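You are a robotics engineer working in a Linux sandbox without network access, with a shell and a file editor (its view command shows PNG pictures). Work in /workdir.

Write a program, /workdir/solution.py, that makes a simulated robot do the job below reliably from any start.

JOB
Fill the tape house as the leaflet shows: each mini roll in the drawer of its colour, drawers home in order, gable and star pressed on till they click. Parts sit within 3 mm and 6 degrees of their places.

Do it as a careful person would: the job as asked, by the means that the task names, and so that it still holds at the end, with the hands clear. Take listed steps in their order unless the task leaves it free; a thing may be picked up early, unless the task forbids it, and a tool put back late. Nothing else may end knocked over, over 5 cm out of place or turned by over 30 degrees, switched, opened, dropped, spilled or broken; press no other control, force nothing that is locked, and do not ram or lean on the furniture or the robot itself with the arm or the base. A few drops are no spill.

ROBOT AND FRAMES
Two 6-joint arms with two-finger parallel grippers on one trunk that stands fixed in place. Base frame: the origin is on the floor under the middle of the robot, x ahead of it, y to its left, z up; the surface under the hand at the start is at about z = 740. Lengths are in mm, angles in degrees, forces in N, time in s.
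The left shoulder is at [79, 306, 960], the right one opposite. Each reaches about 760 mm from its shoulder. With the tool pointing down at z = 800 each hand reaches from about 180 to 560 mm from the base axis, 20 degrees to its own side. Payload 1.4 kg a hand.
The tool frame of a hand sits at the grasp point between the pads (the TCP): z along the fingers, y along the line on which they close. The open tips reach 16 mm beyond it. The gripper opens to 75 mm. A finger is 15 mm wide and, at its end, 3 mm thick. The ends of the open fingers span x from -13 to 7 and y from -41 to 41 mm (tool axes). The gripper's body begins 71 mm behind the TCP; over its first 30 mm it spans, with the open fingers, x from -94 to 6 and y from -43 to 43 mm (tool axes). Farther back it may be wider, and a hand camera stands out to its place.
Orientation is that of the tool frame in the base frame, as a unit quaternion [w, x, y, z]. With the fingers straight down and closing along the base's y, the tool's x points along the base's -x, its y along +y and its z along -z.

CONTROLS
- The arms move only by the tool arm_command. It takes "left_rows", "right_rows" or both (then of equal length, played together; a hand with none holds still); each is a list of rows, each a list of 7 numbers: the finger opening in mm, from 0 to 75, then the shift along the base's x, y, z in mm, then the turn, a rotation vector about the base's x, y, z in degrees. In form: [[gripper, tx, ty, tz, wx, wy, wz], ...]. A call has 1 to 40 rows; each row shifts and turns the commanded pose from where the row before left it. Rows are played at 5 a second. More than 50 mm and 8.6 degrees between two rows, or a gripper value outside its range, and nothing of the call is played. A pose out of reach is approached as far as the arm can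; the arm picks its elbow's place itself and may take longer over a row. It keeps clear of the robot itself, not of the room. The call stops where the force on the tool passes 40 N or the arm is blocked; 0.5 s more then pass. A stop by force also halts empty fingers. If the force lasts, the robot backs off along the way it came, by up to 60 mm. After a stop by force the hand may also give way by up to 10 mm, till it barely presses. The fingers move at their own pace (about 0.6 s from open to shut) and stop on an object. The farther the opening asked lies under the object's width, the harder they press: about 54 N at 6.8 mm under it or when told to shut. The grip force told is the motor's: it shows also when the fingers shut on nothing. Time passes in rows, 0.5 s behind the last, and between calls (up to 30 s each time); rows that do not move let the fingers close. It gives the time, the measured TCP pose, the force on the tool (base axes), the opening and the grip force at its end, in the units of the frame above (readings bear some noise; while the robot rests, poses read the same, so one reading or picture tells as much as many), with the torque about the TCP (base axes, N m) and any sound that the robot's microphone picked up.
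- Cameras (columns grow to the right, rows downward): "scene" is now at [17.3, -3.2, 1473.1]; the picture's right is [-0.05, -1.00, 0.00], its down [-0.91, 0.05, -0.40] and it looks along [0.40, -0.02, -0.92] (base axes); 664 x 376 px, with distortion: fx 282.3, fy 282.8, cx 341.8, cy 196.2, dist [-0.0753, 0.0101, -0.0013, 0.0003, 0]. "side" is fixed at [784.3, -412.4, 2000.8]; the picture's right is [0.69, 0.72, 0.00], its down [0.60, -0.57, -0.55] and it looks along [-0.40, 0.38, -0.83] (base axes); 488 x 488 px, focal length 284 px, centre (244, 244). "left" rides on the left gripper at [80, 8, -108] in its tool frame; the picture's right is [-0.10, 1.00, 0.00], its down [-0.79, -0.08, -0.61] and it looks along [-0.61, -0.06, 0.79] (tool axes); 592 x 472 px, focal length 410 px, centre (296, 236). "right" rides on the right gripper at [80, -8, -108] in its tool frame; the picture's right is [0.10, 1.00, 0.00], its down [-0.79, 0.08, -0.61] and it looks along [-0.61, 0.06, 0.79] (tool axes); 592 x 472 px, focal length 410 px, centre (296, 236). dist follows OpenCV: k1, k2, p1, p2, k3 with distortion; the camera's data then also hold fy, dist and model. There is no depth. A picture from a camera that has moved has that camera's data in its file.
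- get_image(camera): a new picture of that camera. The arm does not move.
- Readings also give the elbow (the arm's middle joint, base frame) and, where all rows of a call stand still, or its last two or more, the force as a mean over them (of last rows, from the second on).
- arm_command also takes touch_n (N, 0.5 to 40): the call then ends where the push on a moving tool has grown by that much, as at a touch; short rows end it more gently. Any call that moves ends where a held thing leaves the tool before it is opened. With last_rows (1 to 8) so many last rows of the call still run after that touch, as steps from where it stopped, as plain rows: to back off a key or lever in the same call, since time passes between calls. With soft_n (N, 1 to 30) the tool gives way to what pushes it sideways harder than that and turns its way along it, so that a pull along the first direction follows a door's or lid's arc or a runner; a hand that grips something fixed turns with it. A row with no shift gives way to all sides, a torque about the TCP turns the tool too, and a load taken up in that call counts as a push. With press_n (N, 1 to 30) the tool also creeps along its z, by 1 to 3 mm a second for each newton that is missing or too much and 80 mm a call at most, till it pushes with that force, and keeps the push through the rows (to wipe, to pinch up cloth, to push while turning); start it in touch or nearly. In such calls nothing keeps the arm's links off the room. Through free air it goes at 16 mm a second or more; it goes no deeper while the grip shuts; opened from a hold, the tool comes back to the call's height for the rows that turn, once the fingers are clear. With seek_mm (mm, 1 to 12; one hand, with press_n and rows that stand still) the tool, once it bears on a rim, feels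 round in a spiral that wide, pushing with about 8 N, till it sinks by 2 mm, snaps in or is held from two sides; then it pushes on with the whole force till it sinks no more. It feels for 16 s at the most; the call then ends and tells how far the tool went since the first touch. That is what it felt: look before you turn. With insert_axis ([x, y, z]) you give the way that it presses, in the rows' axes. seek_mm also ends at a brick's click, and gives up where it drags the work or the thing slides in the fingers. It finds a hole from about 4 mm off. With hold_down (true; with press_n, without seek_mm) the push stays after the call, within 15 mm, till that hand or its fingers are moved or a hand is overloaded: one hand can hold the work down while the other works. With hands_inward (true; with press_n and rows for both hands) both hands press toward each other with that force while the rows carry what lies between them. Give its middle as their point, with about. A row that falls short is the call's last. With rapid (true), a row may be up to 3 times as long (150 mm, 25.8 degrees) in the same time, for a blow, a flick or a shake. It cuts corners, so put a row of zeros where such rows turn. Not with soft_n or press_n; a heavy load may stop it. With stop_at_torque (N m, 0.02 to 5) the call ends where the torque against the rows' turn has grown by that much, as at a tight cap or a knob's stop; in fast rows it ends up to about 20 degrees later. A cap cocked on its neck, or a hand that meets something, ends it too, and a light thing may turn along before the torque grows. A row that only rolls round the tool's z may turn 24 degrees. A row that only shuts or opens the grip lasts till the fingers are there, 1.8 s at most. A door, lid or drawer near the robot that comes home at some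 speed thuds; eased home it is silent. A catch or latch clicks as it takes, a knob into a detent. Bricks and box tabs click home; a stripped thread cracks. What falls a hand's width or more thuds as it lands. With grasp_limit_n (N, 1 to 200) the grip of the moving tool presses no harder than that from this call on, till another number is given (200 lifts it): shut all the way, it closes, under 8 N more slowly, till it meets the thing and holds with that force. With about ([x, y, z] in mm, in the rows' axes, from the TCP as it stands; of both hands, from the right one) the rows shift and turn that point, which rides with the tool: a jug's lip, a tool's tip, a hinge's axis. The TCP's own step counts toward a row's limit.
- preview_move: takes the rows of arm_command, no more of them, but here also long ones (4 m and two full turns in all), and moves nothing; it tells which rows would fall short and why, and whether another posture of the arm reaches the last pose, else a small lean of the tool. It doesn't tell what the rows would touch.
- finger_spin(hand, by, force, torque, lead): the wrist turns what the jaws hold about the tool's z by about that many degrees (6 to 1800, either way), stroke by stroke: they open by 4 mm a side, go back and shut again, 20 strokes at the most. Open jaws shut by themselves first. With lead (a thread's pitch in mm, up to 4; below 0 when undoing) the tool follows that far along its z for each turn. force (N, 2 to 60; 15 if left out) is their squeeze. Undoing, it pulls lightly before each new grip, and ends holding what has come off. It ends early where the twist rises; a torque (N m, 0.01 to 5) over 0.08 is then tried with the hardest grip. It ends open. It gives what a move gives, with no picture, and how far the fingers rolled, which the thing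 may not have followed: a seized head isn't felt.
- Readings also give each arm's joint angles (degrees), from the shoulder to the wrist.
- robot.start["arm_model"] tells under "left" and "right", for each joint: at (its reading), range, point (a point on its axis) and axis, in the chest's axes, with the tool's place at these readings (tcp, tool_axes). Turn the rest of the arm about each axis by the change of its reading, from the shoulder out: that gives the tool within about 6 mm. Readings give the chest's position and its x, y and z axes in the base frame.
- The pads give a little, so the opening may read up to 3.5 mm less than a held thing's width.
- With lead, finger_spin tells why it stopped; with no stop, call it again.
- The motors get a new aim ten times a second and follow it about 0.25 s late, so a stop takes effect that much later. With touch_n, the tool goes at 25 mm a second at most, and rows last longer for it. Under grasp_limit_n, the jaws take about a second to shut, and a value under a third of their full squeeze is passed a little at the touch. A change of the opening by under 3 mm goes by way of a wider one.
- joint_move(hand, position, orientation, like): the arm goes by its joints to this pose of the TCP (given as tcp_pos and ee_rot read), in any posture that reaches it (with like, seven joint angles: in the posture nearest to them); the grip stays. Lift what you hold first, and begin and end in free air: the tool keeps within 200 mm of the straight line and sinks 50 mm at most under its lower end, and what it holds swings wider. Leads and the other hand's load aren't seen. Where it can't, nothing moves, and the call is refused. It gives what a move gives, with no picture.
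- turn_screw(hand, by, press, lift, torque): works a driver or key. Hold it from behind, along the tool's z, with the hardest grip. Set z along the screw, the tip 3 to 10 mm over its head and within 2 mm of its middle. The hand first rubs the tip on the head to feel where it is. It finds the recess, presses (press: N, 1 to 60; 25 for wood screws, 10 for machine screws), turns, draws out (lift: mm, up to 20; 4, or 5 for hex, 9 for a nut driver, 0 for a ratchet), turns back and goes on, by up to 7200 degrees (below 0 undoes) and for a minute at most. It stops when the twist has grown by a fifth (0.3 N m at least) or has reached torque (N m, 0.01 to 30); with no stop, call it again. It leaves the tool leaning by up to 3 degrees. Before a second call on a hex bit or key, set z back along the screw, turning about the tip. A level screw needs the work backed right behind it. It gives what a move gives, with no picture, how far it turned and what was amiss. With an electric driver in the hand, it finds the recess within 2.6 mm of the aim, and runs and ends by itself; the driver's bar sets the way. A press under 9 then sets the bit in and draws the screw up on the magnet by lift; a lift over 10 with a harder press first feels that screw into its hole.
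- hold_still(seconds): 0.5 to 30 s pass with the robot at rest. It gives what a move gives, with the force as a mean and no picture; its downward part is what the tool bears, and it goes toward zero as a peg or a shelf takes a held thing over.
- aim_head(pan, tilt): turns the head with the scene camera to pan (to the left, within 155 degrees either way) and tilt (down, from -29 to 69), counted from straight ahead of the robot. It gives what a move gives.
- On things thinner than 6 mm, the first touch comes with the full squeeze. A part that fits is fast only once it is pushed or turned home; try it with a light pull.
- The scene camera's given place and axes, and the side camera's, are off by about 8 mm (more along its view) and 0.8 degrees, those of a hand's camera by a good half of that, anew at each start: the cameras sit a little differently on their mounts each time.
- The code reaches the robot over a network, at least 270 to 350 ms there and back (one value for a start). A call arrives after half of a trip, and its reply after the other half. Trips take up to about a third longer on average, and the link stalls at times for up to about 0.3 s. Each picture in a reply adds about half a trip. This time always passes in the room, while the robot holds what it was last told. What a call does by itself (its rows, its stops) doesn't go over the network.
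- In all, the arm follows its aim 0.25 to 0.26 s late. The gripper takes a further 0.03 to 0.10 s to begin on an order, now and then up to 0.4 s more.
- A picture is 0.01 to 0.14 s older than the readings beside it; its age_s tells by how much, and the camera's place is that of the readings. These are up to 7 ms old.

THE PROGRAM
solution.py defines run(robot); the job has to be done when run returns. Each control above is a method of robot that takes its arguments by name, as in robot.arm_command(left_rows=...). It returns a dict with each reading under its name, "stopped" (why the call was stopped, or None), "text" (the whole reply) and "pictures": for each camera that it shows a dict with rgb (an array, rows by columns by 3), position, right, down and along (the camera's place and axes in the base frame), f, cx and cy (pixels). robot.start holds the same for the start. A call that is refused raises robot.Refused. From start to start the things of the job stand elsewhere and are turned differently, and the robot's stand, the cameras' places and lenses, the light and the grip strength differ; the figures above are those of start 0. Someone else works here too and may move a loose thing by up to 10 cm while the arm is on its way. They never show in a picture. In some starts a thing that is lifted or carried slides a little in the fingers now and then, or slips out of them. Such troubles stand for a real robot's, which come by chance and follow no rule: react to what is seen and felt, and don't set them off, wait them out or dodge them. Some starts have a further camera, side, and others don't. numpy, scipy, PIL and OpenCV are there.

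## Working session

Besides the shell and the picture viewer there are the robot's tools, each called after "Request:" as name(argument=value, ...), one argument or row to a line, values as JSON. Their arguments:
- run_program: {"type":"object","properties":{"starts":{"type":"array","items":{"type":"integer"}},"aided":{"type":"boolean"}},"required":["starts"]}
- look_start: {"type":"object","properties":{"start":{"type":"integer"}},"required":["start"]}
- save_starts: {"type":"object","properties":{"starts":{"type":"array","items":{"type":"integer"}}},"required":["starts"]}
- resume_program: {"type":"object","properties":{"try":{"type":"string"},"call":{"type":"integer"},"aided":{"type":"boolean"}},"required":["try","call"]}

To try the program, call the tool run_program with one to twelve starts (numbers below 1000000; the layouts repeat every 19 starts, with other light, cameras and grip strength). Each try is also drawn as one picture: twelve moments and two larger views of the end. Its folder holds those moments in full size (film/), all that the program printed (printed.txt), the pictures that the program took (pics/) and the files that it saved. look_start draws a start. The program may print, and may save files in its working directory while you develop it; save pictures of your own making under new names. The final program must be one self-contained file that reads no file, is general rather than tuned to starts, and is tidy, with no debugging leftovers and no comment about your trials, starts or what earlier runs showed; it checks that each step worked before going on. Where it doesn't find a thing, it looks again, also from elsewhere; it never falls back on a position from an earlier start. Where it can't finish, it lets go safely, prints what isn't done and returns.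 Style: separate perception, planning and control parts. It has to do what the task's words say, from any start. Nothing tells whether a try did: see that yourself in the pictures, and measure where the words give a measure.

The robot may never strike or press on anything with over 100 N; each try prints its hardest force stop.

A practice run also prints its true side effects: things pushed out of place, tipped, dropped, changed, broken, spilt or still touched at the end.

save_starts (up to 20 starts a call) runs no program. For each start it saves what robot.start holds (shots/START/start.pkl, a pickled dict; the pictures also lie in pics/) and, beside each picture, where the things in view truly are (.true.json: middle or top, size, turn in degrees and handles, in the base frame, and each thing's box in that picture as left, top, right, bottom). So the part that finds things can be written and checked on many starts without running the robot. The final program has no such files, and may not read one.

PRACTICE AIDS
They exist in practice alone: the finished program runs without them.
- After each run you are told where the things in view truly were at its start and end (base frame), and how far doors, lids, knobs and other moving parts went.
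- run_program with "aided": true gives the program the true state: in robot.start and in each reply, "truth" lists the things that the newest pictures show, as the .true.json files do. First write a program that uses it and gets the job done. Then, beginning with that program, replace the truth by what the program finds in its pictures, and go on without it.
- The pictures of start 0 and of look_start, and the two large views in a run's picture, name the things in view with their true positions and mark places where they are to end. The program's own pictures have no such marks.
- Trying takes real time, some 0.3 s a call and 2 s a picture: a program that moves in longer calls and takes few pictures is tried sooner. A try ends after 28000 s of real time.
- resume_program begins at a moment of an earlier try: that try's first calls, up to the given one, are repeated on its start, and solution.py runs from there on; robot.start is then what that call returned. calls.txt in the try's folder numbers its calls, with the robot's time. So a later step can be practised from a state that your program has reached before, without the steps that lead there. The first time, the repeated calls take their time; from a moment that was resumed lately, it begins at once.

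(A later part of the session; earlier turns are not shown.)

```bash
cd /workdir/dev; cat src/66_steps.py src/70_control.py
```

```text
# =============================================================================
# Planning: the steps of the job
# =============================================================================

WORK_ZONE = Shape([box((-205, 95), (-150, 150), (0, 30))], 50.0)
WORK_PLACE = upright(440.0, 20.0, TABLE, 0.0)


def astray(places):
    """How far poses of the house are from those at which both arms can work on it."""
    middles = (places @ shift(42.0))[..., :2, 3] - (WORK_PLACE @ shift(42.0))[:2, 3]
    return np.linalg.norm(middles * (1.0, 0.7), axis=-1) + 2.0 * np.abs(yaw_of(places))


def displacement(shape, places, home):
    """How far the corners of a shape are from where they would be at its home, at the most."""
    corners = box(*shape.bulk.bounds.T)
    return np.linalg.norm(carry(places, corners) - carry(home, corners), axis=-1).max(axis=-1)


def handy(world, house, thing):
    """Whether a small part could be taken with the house at its work place."""
    grasps = GRASPS[thing.shape]
    for arm in world.arms:
        space = Space(world, arm, ignore=world.family(house))
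        space.obstacles += [(HOUSE, shift(x) @ WORK_PLACE) for x in (0, 25)] * bool(thing.pose[0, 3] > 560)
        if np.isfinite(landing_costs(space, thing.pose @ np.array([grasp.seat for grasp in grasps]), grasps)).any():
            return True
    return False


def plan_house_slide(world, house):
    """A slide that brings the house nearer to its work place, or else one after which it can be gripped."""
    holds = list(itertools.product(world.arms, GRASPS[HOUSE]))
    choices = shoves(world, house, WORK_PLACE)
    return (plan_slide(world, house, [choice for choice in choices if choice[0].width], astray, 12.0)
            or plan_slide(world, house, choices, lambda places: awkwardness(places, holds), 3.0))


def plan_fetching(world, thing, ignore=()):
    """A way to draw a small part nearer with the fingers' very tips."""
    choices = list((core_hooks if thing.shape is ROLL else wall_pinches)(thing, outward(world, thing)))
    return plan_slide(world, thing, choices, lambda places: remoteness(world, places), 10.0, ignore)


def plan_way(world, thing):
    """A large thing that bars the way to a small part, and the zone that it has to leave; or None."""
    movable = [other for other in world.things if other.shape in (HOUSE, HOLDER, BLOCK)]
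    for ignore in (*([other] for other in movable), movable):
        ignored = [member for other in ignore for member in world.family(other)]
        moves = [Move(cost, arm, grasp, thing.pose) for arm in world.arms
                 for cost, grasp in takeable(world, arm, thing.pose, GRASPS[thing.shape], ignored)]
        move = min(moves, key=lambda move: move.cost, default=None) or plan_fetching(world, thing, ignore)
        if move:
            way = swept(world, thing, move, 100.0)
            return max(ignore, key=lambda other: intrusion([way], other.shape, other.pose[None])[0]), way
    return None


def plan_clearing(world, thing, shunned):
    """A way to lift a small part to a free place outside the shunned shapes."""
    return plan_carry(world, thing, *free_places(world, thing, shunned))


def plan_setting_down(world, arm):
    """A place for what an arm holds, or None: a free one for a small part, and else the stand that it came from."""
    stands = [thing.pose @ seat for stand, part, seat in STANDS.values() if part is arm.load.shape
              for thing in world.of(stand)]
    goals, costs = (stands[0] @ turn("z", (0.0, 180.0)), 0.0) if stands else free_places(world, arm.load, [])
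    costs = costs + landing_costs(Space(world, arm, ignore=world.family(arm.load)), goals @ inverse(arm.load.place),
                                  [arm.grasp] * len(goals))
    return goals[costs.argmin()] if np.isfinite(costs).any() else None


def insertion_cost(world, arm, house, drawer, side):
    cubby = CUBBIES[drawer.name]
    stages = np.array([entering(cubby, side, *stage) for stage in (BEFORE_CUBBY, *sum(glides(cubby), ()))])
    pushes = cubby @ shift(np.array([5.0, -45.0])) @ PUSHING_SEAT
    tools = house.pose @ np.vstack([stages @ STOWING_GRASP.seat, pushes, [cubby @ CHECKING_SEATS[arm.chain.side]]])
    room = Space(world, arm, ignore=world.family(house) + world.family(drawer)).room(tools, 60.0).min()
    return strain(arm, tools).max() + 3.0 * max(0.0, 8.0 - room) if room > 2.0 else np.inf


def plan_stowing(world, house, drawer):
    """The cost, the arm and the leading side for taking a drawer into its cubby."""
    options = []
    for arm in world.arms:
        for cost, _ in takeable(world, arm, drawer.pose, [STOWING_GRASP], world.family(drawer)):
            options += [(cost + insertion_cost(world, arm, house, drawer, side), arm, side) for side in (1, -1)]
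    return min(options, key=lambda option: option[0], default=(np.inf, None, 0))


def at_station(house, drawer):
    return (np.abs((inverse(house.pose) @ drawer.pose)[:2, 3] - (-105, 0)) < (30, 70)).all()


def plan_station(world, house, drawer):
    """A way to set a drawer down before the house, ready to be put in, or else turned toward that."""
    x, y, yaw = grid((-80, -92, -105, -120), (-60, 0, 60), np.arange(-180, 180, 15))
    goals = house.pose @ upright(x, y, 0, yaw)
    others = placed(thing for thing in world.things if thing.root is not drawer)
    free = room_among(others, carry(goals, DRAWER.skin)) > 12
    taking = np.min([landing_costs(Space(world, arm, world.family(drawer)), goals @ STOWING_GRASP.seat,
                                   [STOWING_GRASP] * len(goals)) for arm in world.arms], axis=0)
    costs = np.minimum(2.0 * taking, 100.0) + np.abs(yaw) + np.abs(y) / 10 + (x + 120) / 3
    return plan_carry(world, drawer, goals[free], costs[free])


def plan_drop(world, roll, drawer):
    """A way to carry a roll to just above a drawer's rim."""
    goals = drawer.pose @ OVER_RIM @ turn("z", np.arange(-180.0, 180.0, 20.0))
    return plan_carry(world, roll, goals, np.zeros(len(goals)), [g for g in GRASPS[ROLL] if g.cost <= tilt_cost(30)])


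def off_aim(roll):
    return (roll.place - ROLL_AIM)[:2, 3]


def centred(roll, allowed):
    """Whether a roll will end near its drawer's middle, whether it creeps more or less than it usually does."""
    x, y = off_aim(roll)
    return math.hypot(abs(x) + 1.2, y) < allowed


def plan_centring(world, roll):
    """An arm and two poses in the drawer's frame: with a fingertip in a roll's core, and with the roll drawn to its aim."""
    drawer, way = roll.bearer, np.r_[-off_aim(roll), 0.0] / np.linalg.norm(off_aim(roll))
    tips = turn("z", np.arange(0.0, 360.0, 15.0)) @ dipped(pointing(0.0, 28.0), 19.5, 4.5)[0]
    seats, options = shift(*roll.place[:2, 3]) @ tips, []
    for arm in world.arms:
        space = Space(world, arm, ignore=world.family(drawer))
        costs = landing_costs(space, drawer.pose @ seats, [Grasp(seat, 0.0, 20.0) for seat in seats])
        costs += np.abs(arm.solve(drawer.pose @ seats) - arm.joints).max(axis=1) / 3
        options.append((costs.min(), arm, costs.argmin()))
    cost, arm, best = min(options, key=lambda option: option[0])
    sunk = carry(tips[best], HOOK_POINTS)
    sunk = sunk[sunk[:, 2] < 19.5] * (1, 1, 0)
    free = (np.sqrt(CORE ** 2 - (sunk ** 2).sum(axis=1) + (sunk @ way) ** 2) - sunk @ way).min()
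    return (arm, seats[best], ROLL_AIM @ pose(free * way) @ tips[best]) if np.isfinite(cost) else None


def mounting_seats(part):
    """Where a gable or a star may sit on its bearer; the star may face either way."""
    return np.array([GABLE_SEAT] if part.shape is GABLE else [STAR_SEAT, STAR_SEAT @ turn("z", 180.0)])


def plan_mounting(world, part, bearer):
    goals = bearer.pose @ mounting_seats(part)
    return plan_carry(world, part, goals, np.zeros(len(goals)))


def plan_offering(world, part, bearer):
    """A slide of the stand after which its part is easier to take with a grasp that can also mount it."""
    stand, holds = part.bearer, []
    for arm, goal in itertools.product(world.arms, bearer.pose @ mounting_seats(part)):
        holds += [(arm, grasp._replace(seat=part.place @ grasp.seat, cost=cost))
                  for cost, grasp in takeable(world, arm, goal, GRASPS[part.shape], [part])]

    def score(places):
        return awkwardness(places, holds) + displacement(stand.shape, places, stand.pose) / 20

    return plan_slide(world, stand, shoves(world, stand, stand.pose), score, 3.0) if holds else None


def plan_making_room(world, house, part, bearer):
    """A slide of the house to where it does not bar the way to a part that is to be mounted on it."""
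    goals, costs = shift(*grid((0, -25, -50), (0, -40, 40, -80, 80, 115))) @ house.pose, []
    for goal in goals:
        with house.supposed(goal):
            move = plan_mounting(world, part, bearer)
        costs.append(move.cost + gap(goal, house.pose) / 10 if move else 500.0)

    def score(places):
        return np.array(costs)[gap(places[:, None], goals).argmin(axis=1)]

    return plan_slide(world, house, [(grasp, goals) for grasp in GRASPS[HOUSE]], score, 20.0)


def out_of_place(places, home):
    """How far poses are from a home, as a share of what may pass."""
    return np.maximum(gap(places, home) / 28.0, np.abs(wrap(yaw_of(places) - yaw_of(home))) / 16.0)


def plan_return(world, stand, home):
    """A slide of a stand to its home, or to where a square push takes it there."""
    def score(places):
        x, y = (inverse(home) @ places)[:, :2, 3].T
        return np.maximum(x, -0.3 * x) + np.abs(y) + 2.0 * np.abs(wrap(yaw_of(places) - yaw_of(home)))

    return plan_slide(world, stand, shoves(world, stand, home), score, 4.0)


def plan_witness(world, arm, target, other, busy):
    """A tool pose from which an arm sees a target from its front, clear of the other arm at some poses; or None."""
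    yaws, tilts, ways = grid(np.arange(-90.0, 91.0, 15.0), (30.0, 40.0, 50.0), np.arange(220.0, 350.0, 25.0))
    spots = carry(arm.mount, np.c_[np.zeros(len(ways)), -0.2 * ways, ways])
    tools = target @ pointing(yaws, tilts) @ shift(*-spots.T)
    space = Space(world, arm)
    space.obstacles += [part for tool in busy for part in arm_parts(other, tool, other.opening)]
    costs = strain(arm, tools) + np.abs(yaws + 35.0 * arm.chain.side) / 2 + np.abs(tilts - 42) / 2 + ways / 3
    costs[space.room(tools, MAX_OPENING) < 26] = np.inf
    return tools[costs.argmin()] if np.isfinite(costs).any() else None
# =============================================================================
# Control: moving a soft arm with friction in its joints
# =============================================================================

class Trouble(Exception):
    """A step did not go as planned."""


class NoWay(Trouble):
    """No clear way was found; nothing has moved."""


def required(plan, what):
    if plan is None:
        raise Trouble(f"there is no way to {what}")
    return plan


class Arm(ArmModel):
    """Moves one arm. Each joint is aimed ahead of its path by what its friction holds it back."""

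    DRAG = np.array([0.26, 0.21, 0.42, 0.41, 0.34, 0.39]) + ArmModel.BACKLASH
    DRAG_BY_LOAD = np.array([0.0, 0.07, 0.0, 0.0, 0.0, 0.0])
    SAG = np.array([0.0, 0.0, 0.14, 0.06, 0.0, 0.0])
    SCATTER = np.array([0.09, 0.2, 0.3, 0.24, 0.14, 0.13])
    STIFFNESS = np.radians([80.0, 80.0, 80.0, 15.0, 10.0, 10.0])  # N m for each degree

    def __init__(self, robot, name, world):
        super().__init__(name, np.round(robot.start["chest position"]), world.estimate)
        self.robot, self.world = robot, world
        self.clicked = False
        self.take(robot.start)
        self.aim = self.joints
        self.tool_from_camera = inverse(camera_of(robot.start["pictures"][name])) @ self.chain.tool(self.joints)
        self.aim_error = Estimate()
        self.aim_error.add(np.zeros(6), floating(0.7, 0.1))
        self.grip = MAX_OPENING
        self.load = self.grasp = None
        self.mishaps = []  # Tool poses at which something has failed.
        world.arms.append(self)

    def take(self, reply):
        joints = np.delete(reply[f"{self.name}_joint angles"], 2)
        self.read(self.chain.sharpen(joints, reply[f"{self.name}_tcp_pos"]), reply[f"{self.name}_gripper_width"])
        self.clicked |= "snap" in reply.get("heard", "")

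    def play(self, aims, grip=None, **options):
        """Plays joint aims, one to a row, with one opening or one for each, and returns the reply."""
        grips = np.broadcast_to(self.grip if grip is None else grip, len(aims)).tolist()
        self.grip = grips[-1]
        targets = self.chain.tool(np.vstack([self.aim, aims]))
        rows = []
        for before, after, opening in zip(targets, targets[1:], grips):
            step = np.r_[after[:3, 3] - before[:3, 3], turn_vector(after[:3, :3] @ before[:3, :3].T)]
            parts = math.ceil(max(np.linalg.norm(step[:3]) / 49.5, np.linalg.norm(step[3:]) / 8.5, 1))
            rows += [[float(opening), *(step / parts).tolist()]] * parts
        for first in range(0, len(rows), 40):
            try:
                reply = self.robot.arm_command(**{f"{self.name}_rows": rows[first:first + 40]}, **options)
            except self.robot.Refused as refusal:
                raise Trouble(f"a move of the {self.name} arm was refused: {refusal}") from refusal
            for arm in self.world.arms:
                arm.take(reply)
            if reply["stopped"] or "out of reach" in reply["text"]:
                self.aim = self.joints
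                self.aim_error.loosen(np.arange(6), floating(5.0, 0.8))
                self.mishaps.append(self.frames(aims[-1])[-1])
                raise Trouble(f"the {self.name} arm stopped: {reply['stopped'] or 'out of reach'}")
        self.aim = aims[-1]
        return reply

    def paced(self, tools, speed):
        """The joint angles along a path of tool poses, one for each row, eased in and out."""
        joints = self.solve(tools)
        if slack(joints + (0, 0, 6, 0, 0, 0)).min() < -6.0:
            raise NoWay("a pose is out of reach")
        joints = unstretched(joints)
        ways = np.linalg.norm(np.diff(tools[:, :3, 3], axis=0), axis=1)
        turns = np.linalg.norm(turn_vector(tools[1:, :3, :3] @ tools[:-1, :3, :3].swapaxes(1, 2)), axis=1)
        swings = np.abs(np.diff(joints, axis=0)).max(axis=1)
        slowing = (speed / (35.0 + 7.0 * (joints[1:, 2] - 21.0))).clip(1)  # A stretched arm sways.
        progress = np.r_[0.0, np.cumsum(slowing * np.maximum(ways, 5.5 * np.maximum(turns, swings)) + 1e-6)]
        ease = 2 + (speed > 100)
        rows = np.arange(math.ceil(5 * progress[-1] / speed) + ease - 1)
        steps = np.minimum(np.minimum(rows + 1, len(rows) - rows), ease)
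        marks = np.cumsum(np.r_[steps, np.zeros(3 * (joints[-1, 2] < 40))]) / steps.sum() * progress[-1]
        return np.stack([np.interp(marks, progress, column) for column in joints.T], axis=1)

    @property
    def angles(self):
        """The joints' readings without their backlash."""
        return self.joints - self.BACKLASH * self.heading

    def led(self, path):
        """The aims that draw the joints along a path. A joint with no way to go keeps its aim."""
        aims, last = [self.aim], self.angles
        for joints, load in zip(path, self.chain.loads(path)):
            moving = np.abs(joints - last) > 0.03
            lead = (self.DRAG + self.DRAG_BY_LOAD * np.abs(load)) * np.sign(joints - last) - self.SAG
            aims.append(np.where(moving, joints + lead, aims[-1]))
            last = np.where(moving, joints, last)
        return np.array(aims[1:])

    def nudge(self, goal, spot, lever):
        """A small correction by as few joints as will do, as each one that moves comes to rest a little off.

        What counts is the place of a spot in the tool's frame, and the turn at a lever's length.
        """
        centred = step_map(pose(-carry(self.pose, spot)))
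        weights = np.repeat([1.0, np.radians(lever)], 3)
        rates = weights[:, None] * (centred @ self.chain.twists(self.frames(self.joints)))
        miss = weights * (centred @ step_map(self.pose) @ to_step(inverse(self.pose) @ goal))
        options = []
        for chosen in itertools.product((0, 1), repeat=6):
            step = np.linalg.lstsq(rates * chosen, miss, rcond=0.02)[0]
            scatter = (rates * chosen * self.SCATTER) ** 2
            options.append((((rates @ step - miss) ** 2).sum() + scatter.sum() + 0.02 * step @ step, step))
        step = min(options[1:], key=lambda option: option[0])[1]
        self.move(unstretched(self.angles + np.outer((0.5, 1.0, 1.0), step)))

    def follow(self, tools, speed=200.0, grip=None, **options):
        return self.move(self.paced(tools, speed), grip, **options)

    def move(self, path, grip=None, touching=False, **options):
        before = self.aim
        reply = self.play(self.led(path), grip, **options)
        if touching:
            self.aim_error.loosen(np.arange(6), floating(1.5, 0.5))
        else:
            self.check_aim(path[-1], self.aim != before)
        return reply

    def check_aim(self, goal, moved):
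        """Rows are relative, so the robot's aim is known only from where free moves come to rest."""
        frames = self.chain.frames(self.aim)
        rates = np.linalg.solve(self.chain.twists(frames), step_map(pose(frames[-1][:3, 3])))
        rates[:, 3:] = rates[:, 3:] @ frames[-1][:3, :3]
        self.aim_error.absorb(rates[moved], (self.angles - goal)[moved], np.diag((1.5 * self.SCATTER[moved]) ** 2))
        self.aim = self.aim + rates @ self.aim_error.mean
        self.aim_error.loosen(np.arange(6), floating(0.12, 0.04))
        self.aim_error.mean[:] = 0.0

    def levers(self, spot):
        """The torque (N m) on each joint for a newton along each axis at a spot."""
        return np.degrees(step_map(pose(-spot)) @ self.chain.twists(self.frames(self.joints)))[:3] / 1000

    def press(self, tool, spot, force):
        """Bears down on a spot with the tool at a pose, and lets up. Each joint is aimed past it by what it gives."""
        levers = -self.levers(spot)[2]
        lead = force * levers / self.STIFFNESS + self.DRAG * np.tanh(levers / 0.03)
        self.aim_error.loosen(np.arange(6), floating(1.5, 0.5))
        return self.play(self.solve(tool) + np.outer((0.1, 0.25, 0.45, 0.65, 0.85, 1, 1, 1, 0.6, 0.2, 0.05), lead))

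    def wipe(self, tool, spot, force):
        """Slides to a pose, bearing down lightly on a spot."""
        levers, way = self.levers(spot), self.solve(tool) - self.angles
        heading = (levers @ way)[:2] / np.linalg.norm((levers @ way)[:2])
        down, along = -force * levers[2] / self.STIFFNESS, 0.5 * force * heading @ levers[:2] / self.STIFFNESS
        self.aim_error.loosen(np.arange(6), floating(0.5, 0.2))
        return self.play(self.angles - self.SAG + down + np.outer(np.arange(8) / 7, way)
                         + np.outer((0, 0.5, 1, 1, 1, 1, 1, 1), along + self.DRAG * np.tanh(way / 0.08)))

    def straight(self, *goals, speed=80.0, **options):
        corners = [self.pose, *goals]
        return self.follow(np.concatenate([between(a, b, 6) for a, b in zip(corners, goals)]), speed, **options)

    @property
    def other(self):
        return next(arm for arm in self.world.arms if arm is not self)

    def travel(self, goal, grip=None, speed=200.0, alone=True):
        """Moves clear of all things. Where there is little room, the fingers open only at the goal."""
        if alone:
            self.other.park()
        space, widest = Space(self.world, self, with_other_hand=True), max(grip or 0.0, self.opening)
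        for opening, room in ((widest, 12.0), (self.opening, 12.0), (self.opening, 4.0)):
            tools = route(space, self.pose, goal, opening, room)
            if tools is not None:
                self.follow(tools, speed, grip if opening == widest else None)
                return opening == widest or self.set_grip(grip)
        self.mishaps.append(goal)
        raise NoWay(f"the {self.name} arm finds no clear way")

    def set_grip(self, grip, **options):
        return self.play([self.aim], grip, **options)

    def picture(self):
        """Takes a picture with the hand's camera, once the arm has come to rest."""
        for _ in range(5):
            before = self.pose
            reply = self.robot.get_image(camera=self.name)
            data = reply["pictures"][self.name]
            self.clicked |= "snap" in reply.get("heard", "")
            self.read(self.chain.solve(camera_of(data) @ self.tool_from_camera), self.opening)
            if np.linalg.norm((self.pose - before)[:3, 3]) < 3.5:
                break
            self.take(self.robot.hold_still(seconds=1.5))
        return Picture(data)

    def look(self, *wanted):
        return self.world.observe(self, self.picture(), wanted)

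    def park(self):
        rest = upright(*self.chain.shoulder[:2], 1010.0, 12.0 * self.chain.side) @ shift(190.0) @ FINGERS_DOWN
        if np.abs(self.solve(rest) - self.joints).max() > 8:
            self.travel(rest, alone=False)
```

```bash
cd /workdir/dev; cat src/75_skills.py
```

```text
# =============================================================================
# Control: taking, carrying and sliding things, guided by the hand's camera
# =============================================================================

def misfit(a, b, lever=40.0):
    """How far apart two poses are, with their turn counted at a lever's length."""
    step = to_step(inverse(a) @ b)
    return np.linalg.norm(np.r_[step[:3], lever * np.radians(step[3:])])


def watch(arm, *things, witness=None):
    """Takes a picture in which the things have to show, and a second one if they do not. A witness looks too."""
    for _ in range(2):
        unseen = things
        for viewer in filter(None, (arm, witness)):
            viewer.look()
            unseen = [thing for thing in unseen if not arm.world.shows(thing)]
        if not unseen:
            return
        for thing in unseen:
            thing.loosen(thing.play)
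    lost = unseen[0] if unseen[0].shape is ROLL or isinstance(unseen[0].root, Arm) else unseen[0].root
    lost.missed += LOST
    raise Trouble(f"the {unseen[0]} does not show where it should")


def settle(arm, goal, things, tolerance, tries=3, lever=15.0, witness=None):
    """Looks and corrects till the tool is at a goal, which is a function of the estimate."""
    planned = goal()
    for left in range(tries, -1, -1):
        watch(arm, *things, witness=witness)
        if misfit(planned, goal()) > 25:
            raise Trouble(f"the {things[0]} has moved")
        spot = arm.load.place if arm.load else shift(z=10.0)
        miss = misfit(arm.pose @ spot, goal() @ spot, lever)
        if miss < tolerance * (1 + (tries - left) / 9) or not left:
            return miss
        if miss > 6.0:
            arm.straight(goal(), speed=30.0)
        else:
            arm.nudge(goal(), spot[:3, 3], lever)


def reach(arm, thing, grasp):
    """Brings the hand down to a grasp."""
    def tool(height=0.0):
        return shift(z=height) @ thing.pose @ grasp.landing

    arm.travel(tool(grasp.lift), grip=grasp.opening)
    settle(arm, lambda: tool(grasp.lift), [thing], 5.0 if grasp.width > 10 else 1.5)
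    thing.root.first_pose = thing.root.home
    arm.straight(tool(), speed=45.0)
    try:
        if grasp.width and not Space(arm.world, arm, [thing]).blind(arm.pose[None])[0]:
            settle(arm, tool, [thing], 2.0, tries=1)
    except Trouble:
        rise(arm, grasp.lift)
        raise


def clasp(arm, thing, grasp):
    """Shuts the fingers on a thing, which lines it up between the pads."""
    along_pads = to_step(inverse(arm.pose) @ thing.pose @ grasp.landing) * (1, 0, 1, 0, 1, 0)
    if grasp.pull:
        drawn = thing.pose @ shift(-grasp.pull) @ inverse(thing.pose) @ arm.pose
        arm.set_grip(45.0, grasp_limit_n=25.0)
        arm.move(arm.solve(between(arm.pose, drawn, 7)[1:]), np.linspace(41.0, 17.0, 7), touching=True)
    arm.set_grip(0.0, grasp_limit_n=25.0 if thing.shape in SMALL else 50.0)
    if not max(0.7, grasp.width - 5.0) < arm.opening < grasp.width + 2.5:
        arm.set_grip(grasp.opening)
        arm.mishaps.append(arm.pose)
        thing.root.missed = LOST
        raise Trouble(f"the fingers did not close on the {thing} as they should")
    closing = np.abs(grasp.seat[:3, 1])
    play = np.r_[3.0 - 2.6 * closing, 0.7 + 3.0 * closing]
    thing.put(arm, from_step(along_pads) @ inverse(grasp.seat), play / 3, play)
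    arm.load, arm.grasp = thing, grasp


def release(arm, opening):
    """Opens the fingers, and returns the pose in which they leave their load."""
    place = arm.load.pose
    arm.set_grip(min(MAX_OPENING, opening))
    arm.load.put_on_table(place, sliding(2.0, 2.0))
    arm.load = None
    return place


def check_load(arm):
    """Shuts the fingers once more, and notes if their load has slipped out."""
    arm.set_grip(0.0)
    if arm.opening < arm.grasp.width - 6.0:
        arm.load.put_on_table(arm.load.pose, sliding(30.0, 30.0))
        arm.load.missed, arm.load = LOST, None


def rise(arm, height, speed=60.0):
    arm.straight(shift(z=height) @ arm.pose, speed=speed)


def pick(arm, thing, grasp, height=12.0):
    reach(arm, thing, grasp)
    clasp(arm, thing, grasp)
    rise(arm, height, speed=40.0)
    if not Space(arm.world, arm).blind(arm.pose[None])[0]:
        watch(arm, thing)


def set_down(arm, goal):
    """Carries the load to a pose on the table, and lets it go there."""
    thing, grasp = arm.load, arm.grasp
    arm.travel(shift(z=13.0) @ goal @ inverse(thing.place))
    arm.look()
    arm.straight(shift(z=-0.5) @ goal @ inverse(thing.place), speed=30.0, touching=True)
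    release(arm, grasp.opening)
    rise(arm, grasp.lift)
    watch(arm, thing)


def lay_down(arm):
    """Lowers the load straight down to the table, and lets it go."""
    height = skin_of([arm.load], np.eye(4))[:, 2].min() - TABLE
    with contextlib.suppress(Trouble):
        arm.straight(shift(z=-height) @ arm.pose, speed=20.0, touching=True)
    release(arm, arm.grasp.opening)
    rise(arm, arm.grasp.lift)


def carry_out(thing, move):
    pick(move.arm, thing, move.grasp)
    set_down(move.arm, move.goal)


def slide(thing, move):
    """Slides a thing over the table, in a grip or before the shut fingers."""
    arm, grasp = move.arm, move.grasp
    reach(arm, thing, grasp)
    _, tools = course(thing, move)
    if grasp.width:
        clasp(arm, thing, grasp)
        try:
            arm.follow(shift(z=3.0 * (thing.shape in SMALL)) @ tools, speed=70.0, touching=True)
        finally:
            release(arm, grasp.opening)
        thing.loosen(sliding(4.0, 8.0) * (thing.shape in SMALL))
    else:
        thing.put_on_table(move.goal, sliding(20.0, 15.0))
        thing.missed = LOST
        climb = 3.0 * (thing.shape is ROLL) * np.linspace(0, 1, len(tools)) ** 0.5  # Bearing down would upend a roll.
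        arm.follow(shift(z=climb) @ tools, speed=40.0, touching=True)
    rise(arm, grasp.lift)
    if grasp.width:
        watch(arm, thing)
    else:
        arm.look()
        find(arm.world, thing)


# =============================================================================
# Control: rolls into drawers, drawers into cubbies
# =============================================================================

def leave_in(drawer, roll):
    """Notes that a roll has been left at its aim in a drawer, where it has yet to be seen."""
    roll.put(drawer, ROLL_AIM @ ROLL_SEAT, IN_DRAWER, IN_DRAWER)
    roll.missed = LOST
    drawer.loosen(sliding(0.5, 0.5))


def drop_in(arm, drawer, yaw):
    """Lets the held roll go at a drawer's rim, turned by a yaw in the drawer's frame. Lower, it could tip the drawer."""
    roll = arm.load

    def tool(height):
        return shift(z=height) @ drawer.pose @ OVER_RIM @ turn("z", yaw) @ inverse(roll.place)

    arm.travel(tool(12.0))
    watch(arm, drawer, roll)
    arm.straight(tool(0.0), speed=25.0)
    if settle(arm, lambda: tool(0.0), [drawer, roll], 1.15, tries=9, lever=8.0) > 3.0:
        raise Trouble(f"the {roll} does not come over its drawer")
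    release(arm, 50.0)
    leave_in(drawer, roll)
    rise(arm, 10.0)
    watch(arm, drawer, roll)


def centre(arm, roll, seat, drawn):
    """Draws a roll to its aim with a fingertip in its core."""
    drawer = roll.bearer

    def tool(height):
        return shift(z=height) @ drawer.pose @ seat

    arm.travel(tool(18.0), grip=0.0)
    settle(arm, lambda: tool(18.0), [drawer], 3.5, lever=0.0)
    arm.straight(tool(0.0), speed=25.0)
    settle(arm, lambda: tool(0.0), [drawer], 1.5, tries=2, lever=0.0)
    leave_in(drawer, roll)
    arm.nudge(drawer.pose @ drawn, np.array([0.0, 0.0, 14.0]), 5.0)
    arm.straight(tool(24.0), speed=40.0)
    watch(arm, drawer, roll)


class Entry:
    """Leads a held drawer into its cubby: one corner first, then along the wall and the floor that it meets.

    The house slides at a light touch, so the drawer is not pushed on before it is seen to be in line.
    """

    def __init__(self, arm, house, side):
        self.arm, self.house, self.side = arm, house, side
        self.drawer, self.cubby = arm.load, CUBBIES[arm.load.name]

    def tool(self, stage):
        return self.house.pose @ entering(self.cubby, self.side, *stage) @ inverse(self.drawer.place)

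    def corner(self):
        """The leading corner's depth in the cubby, and the room at the cubby's mouth from the wall and the floor."""
        place = inverse(self.house.pose @ self.cubby) @ self.drawer.pose
        corner = carry(place, (24, 24 * self.side, 0))
        depth = corner[0] + 24.3
        _, y, z = corner - depth * place[:3, 0]
        return depth, (24.75 - self.side * y, z - 0.3)

    def feel(self, *stages):
        self.arm.straight(*map(self.tool, stages), speed=20.0, touching=stages[-1] != NOSED_IN)
        self.house.loosen(sliding(1.0, 0.5))
        watch(self.arm, self.house, self.drawer)
        return self.corner()

    def lodge(self):
        """Puts the corner in, and moves it to the wall before the floor, whose friction would hold it back."""
        depth, rooms = self.feel(NOSED_IN)
        for wall in (-2.0, -3.5, -5.0):
            if depth < 1.0 or min(rooms) < -1.8 or max(rooms) < 1.2:
                break
            depth, rooms = self.feel((NOSED_IN[0], 1.0, wall, 3.0), (NOSED_IN[0], 1.0, wall, wall / 2))
        return depth > 1.0 and min(rooms) > -1.8 and max(rooms) < 1.6

    def back_out(self):
        self.arm.straight(shift(-max(0.0, 12.0 + self.corner()[0])) @ self.arm.pose, speed=25.0, touching=True)

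    def lead_in(self):
        arm, things = self.arm, [self.house, self.drawer]
        settle(arm, lambda: self.tool(BEFORE_CUBBY), things, 5.0)
        for _ in range(4):
            arm.straight(self.tool(POISED), speed=25.0)
            settle(arm, lambda: self.tool(POISED), things, 1.6)
            if self.lodge() and all(self.feel(*stages)[0] > stages[-1][0] - 6.0 for stages in glides(self.cubby)):
                return
            self.back_out()
            watch(arm, *things)
        raise Trouble(f"the {self.drawer} catches on the house")

    def run(self):
        self.arm.travel(self.tool(BEFORE_CUBBY))
        try:
            self.lead_in()
        except Trouble:
            self.back_out()
            raise
        seat = self.cubby @ shift(self.corner()[0] - 48.3, 0.0, 0.5)
        release(self.arm, 60.0)
        self.drawer.put(self.house, seat, IN_CUBBY, IN_CUBBY)


IN_CUBBY = np.array([2.5, 0.5, 0.25, 0.2, 0.3, 1.0])
IN_DRAWER = np.array([2.3, 2.3, 0.3, 0.3, 0.3, 0.0])


def sticking_out(drawer):
    return -(inverse(CUBBIES[drawer.name]) @ drawer.place)[0, 3]


def push_home(arm, house, drawer):
    """Pushes a drawer's front, to either side of its knob, till it is seen to be flush with the house."""
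    cubby = CUBBIES[drawer.name]

    def tool(out):
        return house.pose @ cubby @ shift(-out) @ PUSHING_SEAT

    for past in (4.0, 6.0, 8.0):
        if misfit(arm.pose, tool(sticking_out(drawer))) > 40:
            arm.travel(tool(sticking_out(drawer) + 26.0), grip=PUSHING_OPENING)
        else:
            arm.straight(tool(sticking_out(drawer) + 16.0), speed=50.0)
            arm.set_grip(PUSHING_OPENING)
        watch(arm, house)
        arm.straight(tool(sticking_out(drawer) + 4.0), tool(-past), speed=25.0, touching=True)
        drawer.put(house, cubby @ shift(z=0.5), IN_CUBBY, IN_CUBBY)
        house.loosen(sliding(1.5, 0.7))
        arm.straight(tool(14.0), speed=40.0, touching=True)
        arm.straight(tool(20.0), house.pose @ cubby @ CHECKING_SEATS[arm.chain.side], speed=120.0, grip=70.0)
        watch(arm, house, drawer)
        if sticking_out(drawer) < 1.8:
            return
    raise Trouble(f"the {drawer} does not go home")


# =============================================================================
# Control: pressing on the gable and the star
# =============================================================================

class Fitting:
    """Sinks a held part's pegs into their holes while the other hand's camera looks on, and presses till it clicks."""

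    def __init__(self, arm, bearer, seat):
        self.arm, self.part, self.bearer, self.seat = arm, arm.load, bearer, seat
        self.witness = None
        self.things = [bearer, self.part]
        self.lever = 60.0 if self.part.shape is GABLE else 10.0

    def tool(self, height):
        return self.bearer.pose @ shift(z=height) @ self.seat @ inverse(self.part.place)

    def offset(self):
        return (inverse(self.bearer.pose @ self.seat) @ self.part.pose)[:3, 3]

    def look(self):
        self.bearer.root.loosen(sliding(1.0, 0.5))
        self.part.loosen(self.part.play / 4)
        watch(self.arm, *self.things, witness=self.witness)

    def approach(self):
        arm, other = self.arm, self.arm.other
        arm.travel(self.tool(PEG + 18.0))
        target = pose(carry(self.bearer.pose @ self.seat, (0, 0, 10)))
        view = plan_witness(arm.world, other, target, arm, [self.tool(-10.0), arm.pose])
        if view is not None:
            with contextlib.suppress(NoWay):
                other.travel(view, grip=MAX_OPENING, alone=False)
                self.witness = other
        settle(arm, lambda: self.tool(PEG + 18.0), self.things, 5.0, witness=self.witness)
        arm.straight(self.tool(PEG + 3.0), speed=25.0)
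        if settle(arm, lambda: self.tool(PEG + 3.0), self.things, 2.0, lever=self.lever, witness=self.witness) > 5:
            raise Trouble(f"the {self.part} does not come over its place")

    def wipe(self, count):
        """Slides the part over where its holes seem to be, and each time a little to another side of that."""
        over = self.tool(self.offset()[2])
        toward = (over @ self.part.place - self.part.pose)[:3, 3] + carry(turn("z", 137.5 * count), (0.2 * count, 0, 0))
        beyond = self.part.pose[:3, 3] + toward * (1 + 1.5 / np.linalg.norm(toward))
        self.arm.wipe(pose(beyond - (over @ self.part.place)[:3, 3]) @ over, self.part.pose[:3, 3], 2.0)

    def sink(self):
        forces = [5.0, 10.0, 15.0, 20.0, 28.0]
        self.arm.straight(self.tool(PEG - 5.0), speed=15.0, touching=True)
        for count in range(16):
            if self.arm.clicked:
                return
            self.look()
            if np.linalg.norm(self.offset()[:2]) > 4.5 and self.offset()[2] < PEG - 2.5 or not forces:
                break
            if self.offset()[2] > PEG - 2.5:
                self.wipe(count)
            else:
                self.arm.press(self.tool(0.0), self.part.pose[:3, 3], forces.pop(0))
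        raise Trouble(f"the {self.part} does not click home")

    def run(self):
        arm = self.arm
        self.approach()
        arm.clicked = False
        try:
            self.sink()
        except Trouble:
            if not arm.clicked:
                rise(arm, PEG + 14.0 - self.offset()[2], speed=20.0)
                raise
        release(arm, arm.grasp.opening)
        self.part.put(self.bearer, self.seat, floating(0.5, 0.5), floating(1.0, 1.0))
        rise(arm, arm.grasp.lift)
```

```bash
cd /workdir/dev; cat src/80_survey.py src/85_job.py; cat rec.py e20.py mk.sh
```

```text
# =============================================================================
# The job: finding the kit
# =============================================================================

LARGE = ((LEAFLET, LEAFLET), (FULL_HOLDER, HOLDER), (FULL_BLOCK, BLOCK), (HOUSE, HOUSE))


def missing_shapes(world):
    """The shapes of which not all things have been found for certain."""
    small = [shape for shape in SMALL
             if sum(thing.seen > 1 for colour, thing in world.coloured(shape).items() if colour) < len(COLOURS)]
    return small + [shape for shape, part in LARGE
                    if not any(thing.seen > (shape is not LEAFLET) for thing in world.of(part))]


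def first_looks(world, arm):
    """Calibrates an arm's camera, and looks for the table's rim and the leaflet from well above all things."""
    world.calibrate(arm, arm.picture())
    arm.set_grip(0.0)
    picture = arm.picture()
    world.calibrate(arm, picture)
    world.observe(arm, picture, missing_shapes(world))
    side = arm.chain.side
    above = upright(*arm.chain.shoulder[:2], 990.0, -12.0 * side) @ shift(290.0)
    for yaw in (30.0, 50.0):
        if side not in world.rims:
            arm.travel(above @ pointing(side * yaw, 5.0), alone=False)
            arm.look(*missing_shapes(world))
    arm.travel(shift(60.0, -70.0 * side) @ above @ pointing(-8.0 * side, 28.0), alone=False)
    arm.look(*missing_shapes(world))


def spots_near(place, radius):
    return np.linalg.norm(TABLE_SPOTS[:, :2] - place[:2, 3], axis=1) < radius


def look_around(world, weights, wanted):
    """Takes the picture that shows most of the weighted table spots."""
    weights = weights * (world.inside_rims(TABLE_SPOTS) > 15)
    arm, tool, shown = best_view(world, weights, highest_only=not world.of(LEAFLET))
    world.unseen *= 1 - 0.4 * shown
    with contextlib.suppress(NoWay):
        arm.travel(tool, alone=gap(arm.other.pose, tool) < 330)
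        arm.look(*wanted)


def survey(world):
    """Looks over the table until the whole kit is known, and names its parts."""
    for arm in world.arms:
        first_looks(world, arm)
    for count in range(48):
        if not missing_shapes(world):
            break
        unsure = sum(spots_near(thing.pose, 40) for thing in world.things if thing.seen < 2)
        weights = world.unseen / world.unseen.max()
        look_around(world, weights * (1 + 4 * unsure) + 40 * unsure * (count % 3 == 2), missing_shapes(world))
    else:
        raise Trouble("not all parts of the kit can be found")
    kit = {(shape, colour): thing for shape in SMALL for colour, thing in world.coloured(shape).items() if colour}
    for shape in (HOUSE, HOLDER, BLOCK, LEAFLET):
        kit[shape] = max(world.of(shape), key=lambda thing: thing.seen)
    kit.update({part.shape: part for stand in (HOLDER, BLOCK) for part in world.borne_by(kit[stand])})
    for key, thing in kit.items():
        thing.name = thing.colour or NOUNS[key]
    for thing in list(world.things):
        if not thing.name and not thing.bearer:
            world.remove(thing)
    return kit


def find(world, thing):
    """Looks for a thing that has gone missing, from where it was last seen outward."""
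    world.unseen[:] = 1.0
    for count in range(14):
        if not thing.missed:
            return
        near = sum(spots_near(thing.pose, radius) for radius in (45, 110, 110 + 25 * count ** 1.5))
        look_around(world, world.unseen * near ** 2, [world.sought_as(thing)])
    if thing.missed:
        raise Trouble(f"the {thing} cannot be found")
# =============================================================================
# The job
# =============================================================================

class Job:
    """The steps of the job. Each starts from the things as they are known, so each can be tried again."""

    def __init__(self, robot):
        self.world = World()
        self.arms = [Arm(robot, name, self.world) for name in ("left", "right")]
        self.kit = {}

    @property
    def house(self):
        return self.kit[HOUSE]

    def find_kit(self):
        self.kit = survey(self.world)
        self.house.first_pose = WORK_PLACE

    def work_zone(self):
        return WORK_ZONE, self.house.pose if astray(self.house.pose) < 30 else WORK_PLACE

    def in_work_zone(self, thing):
        return room_among([self.work_zone()], skin_of([thing], np.eye(4))[None])[0] < 0

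    def clear(self, thing, shunned=()):
        carry_out(thing, required(plan_clearing(self.world, thing, [self.work_zone(), *shunned]), f"move the {thing}"))

    def slide(self, thing, move):
        """Slides a thing, or else first lifts what is in its way."""
        for blocker in move.blockers:
            self.clear(blocker, [swept(self.world, thing, move, 40.0)])
        if not move.blockers:
            slide(thing, move)

    def bring_house(self):
        for _ in range(12):
            if astray(self.house.pose) < 22:
                return
            self.slide(self.house, required(plan_house_slide(self.world, self.house), "bring the house within reach"))
        raise Trouble("the house does not come within reach")

    def clear_work_zone(self, but=None):
        for thing in self.world.things:
            if thing.shape in SMALL and not thing.bearer and thing is not but and self.in_work_zone(thing):
                self.clear(thing)

    def fetch(self, thing):
        """Draws a small part nearer, and slides large things out of its way, till it can be taken."""
        for _ in range(14):
            if graspable(self.world, thing):
                return
            move = plan_fetching(self.world, thing)
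            if move:
                self.slide(thing, move)
            else:
                self.make_way(*required(plan_way(self.world, thing), f"get at the {thing}"))
        raise Trouble(f"the {thing} does not come within reach")

    def make_way(self, thing, way):
        home = thing.home
        zones = [way] if thing is self.house else [way, self.work_zone()]

        def score(places):
            return 3.0 * intrusion(zones, thing.shape, places) + 0.2 * displacement(thing.shape, places, home)

        move = plan_slide(self.world, thing, shoves(self.world, thing, home), score, 5.0)
        self.slide(thing, required(move, f"move the {thing} aside"))

    def bring_near(self, thing):
        if not handy(self.world, self.house, thing):
            self.fetch(thing)
            self.clear(thing)

    def gather(self):
        """Brings near, as far as it can, those small parts that could not be taken with the house at its work place."""
        parts = [thing for thing in self.world.things if thing.shape in SMALL]
        for thing in sorted(parts, key=lambda thing: remoteness(self.world, thing.pose[None])[0]):
            with contextlib.suppress(Trouble):
                self.persist(self.bring_near, thing)

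    def fill(self, colour):
        world, roll, drawer = self.world, self.kit[ROLL, colour], self.kit[DRAWER, colour]
        if roll.bearer is drawer:
            return
        self.clear_work_zone(but=drawer)
        self.fetch(roll)
        for _ in range(6):
            ready = plan_stowing(world, self.house, drawer)[0] < 60
            move = ready and plan_drop(world, roll, drawer)
            if move and (move.cost < 60 or at_station(self.house, drawer)):
                yaw = yaw_of(inverse(drawer.pose) @ move.goal)
                pick(move.arm, roll, move.grasp)
                return drop_in(move.arm, drawer, yaw)
            if ready and at_station(self.house, drawer):
                self.clear(roll)
            else:
                self.present(drawer)
        raise Trouble(f"the {roll} and its drawer do not come together")

    def centre(self, roll):
        for allowed in (2.8, 2.8, 3.0, 3.2):
            if centred(roll, allowed):
                return
            arm, seat, drawn = required(plan_centring(self.world, roll), f"centre the {roll}")
            centre(arm, roll, seat, drawn)

    def present(self, drawer):
        self.fetch(drawer)
        move = plan_station(self.world, self.house, drawer)
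        if move:
            carry_out(drawer, move)
        else:
            self.clear(drawer)

    def stow(self, colour):
        world, drawer = self.world, self.kit[DRAWER, colour]
        if drawer.bearer is not self.house:
            self.bring_house()
            self.fill(colour)
            self.centre(self.kit[ROLL, colour])
            for _ in range(3):
                if plan_stowing(world, self.house, drawer)[0] > 60:
                    self.present(drawer)
            _, arm, side = plan_stowing(world, self.house, drawer)
            pick(required(arm, f"put the {drawer} in"), drawer, STOWING_GRASP)
            Entry(arm, self.house, side).run()
        arm = min(world.arms, key=lambda one: gap(one.pose, drawer.pose))
        push_home(arm, self.house, drawer)

    def take_from_stand(self, part, bearer):
        """Picks up the gable or the star with a grasp that can also put it on its bearer."""
        world = self.world
        for _ in range(8):
            move = plan_mounting(world, part, bearer)
            if move and move.cost < 110:
                break
            offering = plan_offering(world, part, bearer)
            making_room = offering or plan_making_room(world, self.house, part, bearer)
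            if making_room is None:
                break
            self.slide(part.bearer if offering else self.house, making_room)
        move = required(move, f"take the {part}")
        pick(move.arm, part, move.grasp, PEG + 12.0)

    def mount(self, part_shape, bearer_shape):
        part, bearer = self.kit[part_shape], self.kit[bearer_shape]
        if part.bearer is bearer:
            return
        if part.bearer is None:
            raise Trouble(f"the {part} has fallen")
        if part.bearer not in self.arms:
            self.take_from_stand(part, bearer)
        seats = mounting_seats(part)
        strains = strain(part.bearer, bearer.pose @ seats @ inverse(part.place))
        if not np.isfinite(strains).any():
            self.bring_house()
        Fitting(part.bearer, bearer, seats[strains.argmin()]).run()

    def put_back(self, shape):
        stand = self.kit[shape]
        for _ in range(8):
            if out_of_place(stand.pose, stand.home) < 1.0:
                return
            self.slide(stand, required(plan_return(self.world, stand, stand.home), f"put the {stand} back"))
        raise Trouble(f"the {stand} does not go back to its place")

    def inspect(self):
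        """Looks at the finished house from either side, and pushes home any drawer that has crept out."""
        drawers = [self.kit[DRAWER, colour] for colour in COLOURS]
        parts = [*drawers, self.kit[GABLE], self.kit[STAR]]
        for part in parts:
            part.loosen(part.play)
        for arm in self.arms:
            arm.other.park()
            view = plan_witness(self.world, arm, self.house.pose @ shift(z=95.0), arm.other, [arm.other.pose])
            arm.travel(required(view, "see the house"), grip=MAX_OPENING)
            watch(arm, self.house)
            parts = [part for part in parts if not part.sighting]
        for drawer in drawers:
            if drawer in parts or sticking_out(drawer) > 2.2:
                self.stow(drawer.name)
        for part in parts:
            if part not in drawers:
                part.missed = LOST
                find(self.world, part)

    def withdraw(self):
        for arm in self.arms:
            arm.park()

    def recover(self):
        """Sets down small parts and finds what is missed, so that any step can begin."""
        for arm in self.arms:
            if arm.load:
                check_load(arm)
            if arm.load and arm.load.shape in SMALL:
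                set_down(arm, required(plan_setting_down(self.world, arm), f"set the {arm.load} down"))
        for thing in self.kit.values():
            if thing.missed >= LOST and not thing.bearer and thing.shape in FINDERS and thing.shape is not LEAFLET:
                for roll in self.world.borne_by(thing) * (thing.shape is DRAWER):
                    leave_in(thing, roll)
                find(self.world, thing)
        for roll in self.world.of(ROLL):
            if roll.missed >= LOST and roll.root.shape is DRAWER:
                find(self.world, roll)

    def persist(self, step, *arguments):
        for left in range(TRIES, -1, -1):
            try:
                self.recover()
                return step(*arguments)
            except Trouble:
                if not left:
                    raise

    def give_up(self):
        """Sets down what the hands hold, and takes them out of the way."""
        for arm in self.arms:
            with contextlib.suppress(Trouble):
                if arm.load:
                    set_down(arm, required(plan_setting_down(self.world, arm), f"set the {arm.load} down"))
            with contextlib.suppress(Trouble):
                if arm.load:
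                    lay_down(arm)
                arm.park()

    def run(self):
        steps = {"finding the kit": [self.find_kit], "gathering the far parts": [self.gather],
                 **{f"the {colour} roll and drawer": [self.stow, colour] for colour in COLOURS},
                 "the gable": [self.mount, GABLE, HOUSE], "putting the gable's rest back": [self.put_back, HOLDER],
                 "the star": [self.mount, STAR, GABLE], "putting the star's block back": [self.put_back, BLOCK],
                 "the last check": [self.inspect], "taking the hands away": [self.withdraw]}
        try:
            for name in list(steps):
                self.persist(*steps[name])
                del steps[name]
        except Exception as error:
            print(f"Stopped, as {error}. Not done: {'; '.join(steps)}.")
            self.give_up()
        else:
            print("The tape house is filled, and the gable and the star have clicked home.")


TRIES = 8


def run(robot):
    Job(robot).run()


# ---- dev only: recorder ----
import pickle, time, traceback, zlib
np.set_printoptions(precision=1, suppress=True, linewidth=200)
class Rec:
    def __init__(s, robot):
        s.robot = robot; s.start = robot.start; s.Refused = robot.Refused; s.n = 0; s.t = 0
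        s.f = open('log.pkl', 'wb'); s.out = open('notes.txt', 'w'); s.put('start', {}, robot.start)
    def put(s, name, kw, r):
        d = {k: v for k, v in r.items() if k not in ('arm_model', 'pictures')}
        d['pictures'] = {c: {k: (zlib.crc32(np.ascontiguousarray(v).tobytes()) if k == 'rgb' else v) for k, v in p.items()} for c, p in r.get('pictures', {}).items()}
        s.last = r; s.t = r.get('t', s.t)
        pickle.dump((name, kw, d), s.f); s.f.flush()
    def note(s, *a):
        print('[%d %.0f]' % (s.n, s.t), *a, file=s.out, flush=True)
    def __getattr__(s, name):
        def call(**kw):
            r = getattr(s.robot, name)(**kw); s.n += 1; s.put(name, kw, r); return r
        return call
def true_pose(t):
    return upright(t['centre'][0], t['centre'][1], 740, t['yaw'] + 90.) @ shift({'little drawer': 6, 'plywood house': -41.7}.get(t['name'], 0))
def run(robot):
    global REC, note
    REC = robot if hasattr(type(robot), 'note') else Rec(robot); note = REC.note
    try: main(REC)
    except Exception:
        note(traceback.format_exc()); print(traceback.format_exc().splitlines()[-1])
    print('calls', REC.n, 't', REC.t, 'cpu %.0f' % time.process_time())
def dump(world, name):
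    pickle.dump(([(NOUNS[t.shape],t.pose,t.seen,t.colour,t.side_votes) for t in world.things],[a.faults for a in world.arms],world.rims),open(name,'wb'))
def _short(a):
    if isinstance(a,Thing): return str(a)
    if isinstance(a,Arm): return a.name
    if isinstance(a,Move): return 'Move(%s c%.0f w%.0f tilt%.0f tw%.0f@%.0f -> %s yaw%.0f %s)'%(a.arm.name,a.cost,a.grasp.width,180-lean_of(a.grasp.seat),yaw_of(a.grasp.displacement),a.grasp.seat[1,3],a.goal[:2,3].round(),yaw_of(a.goal),[str(b) for b in a.blockers])
    if isinstance(a,Grasp): return 'Grasp(w%.0f tilt%.0f)'%(a.width,180-lean_of(a.seat))
    if isinstance(a,Shape): return NOUNS[a]
    return a if isinstance(a,(str,int)) else ''
def _traced(name,f):
    def g(*a,**k):
        note(name,*[s for s in map(_short,a) if s!=''])
        return f(*a,**k)
    return g
def trace(*names):
    for n in names:
        if '.' in n: c,m=n.split('.');setattr(globals()[c],m,_traced(m,getattr(globals()[c],m)))
        else: globals()[n]=_traced(n,globals()[n])
_watch=watch
def watch(arm,*things,**k):
    try: _watch(arm,*things,**k)
    finally: note('   see',*['%s %s m%d%s'%(t,'%.2f/%.2f'%(t.sighting.support,t.sighting.share) if t.sighting else None,t.missed,' '+str(to_step(inverse(t.seat)@t.place)) if t.bearer else '') for t in things])
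_straight=Arm.straight
def straight(s,*goals,**k):
    r=_straight(s,*goals,**k);e=to_step(pose(-goals[-1][:3,3])@s.pose@inverse(goals[-1])@pose(goals[-1][:3,3]))
    note('   str err',e,'w%.1f'%s.opening,r.get('heard',''));return r
Arm.straight=straight
_Tinit=Trouble.__init__
def _ti(s,*a): note('!!',*a);_Tinit(s,*a)
Trouble.__init__=_ti
_nudge=Arm.nudge
def nudge(s,goal,spot,lever):
    e=lambda:(carry(s.pose,spot)-carry(goal,spot));a=s.aim;b=e();_nudge(s,goal,spot,lever);note('   nudge',b,'->',e(),'J',[k+1 for k in range(6) if abs(s.aim-a)[k]>1e-6])
Arm.nudge=nudge
_feel=Entry.feel
def feel(s,*st):
    r=_feel(s,*st);note('   feel',st[-1],'-> %.1f'%r[0],np.array(r[1]));return r
Entry.feel=feel
_press=Arm.press
def press(s,tool,spot,force):
    r=_press(s,tool,spot,force);note('   press',force,'|'.join(l for l in r['text'].split('\n') if not l.startswith(('left','right','chest','head','t:'))));return r
Arm.press=press
_flook=Fitting.look
def flook(s):
    try: _flook(s)
    finally: note('   fit',to_step(inverse(s.bearer.pose@s.seat)@s.part.pose))
Fitting.look=flook
_cen=centred
def centred(r,a):
    note('   off_aim',off_aim(r));return _cen(r,a)
_gu=Job.give_up
def give_up(s): note('GIVE UP',traceback.format_exc()[-900:] if 'Trouble' not in traceback.format_exc().splitlines()[-1] else '');_gu(s)
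Job.give_up=give_up
TRACED=('carry_out','slide','pick','set_down','drop_in','centre','Entry.run','push_home','clasp','release','Job.stow','find','Job.make_way','Job.bring_near','Job.mount','Job.put_back','Fitting.run','Job.inspect','Job.gather')
_wipe=Arm.wipe
def wipe(s,tool,spot,force):
    b=s.pose;r=_wipe(s,tool,spot,force);note('   wipe asked',(tool-b)[:3,3],'went',(s.pose-b)[:3,3],r.get('heard',''));return r
Arm.wipe=wipe
def main(robot):
    trace(*TRACED)
    Job(robot).run()
TRIES=4
cd /workdir; (for f in dev/src/*.py; do cat $f; echo; echo; done; for f in rec.py "$@"; do cat dev/$f; done) > solution.py; python3 -c "import solution" && rm -rf __pycache__
```

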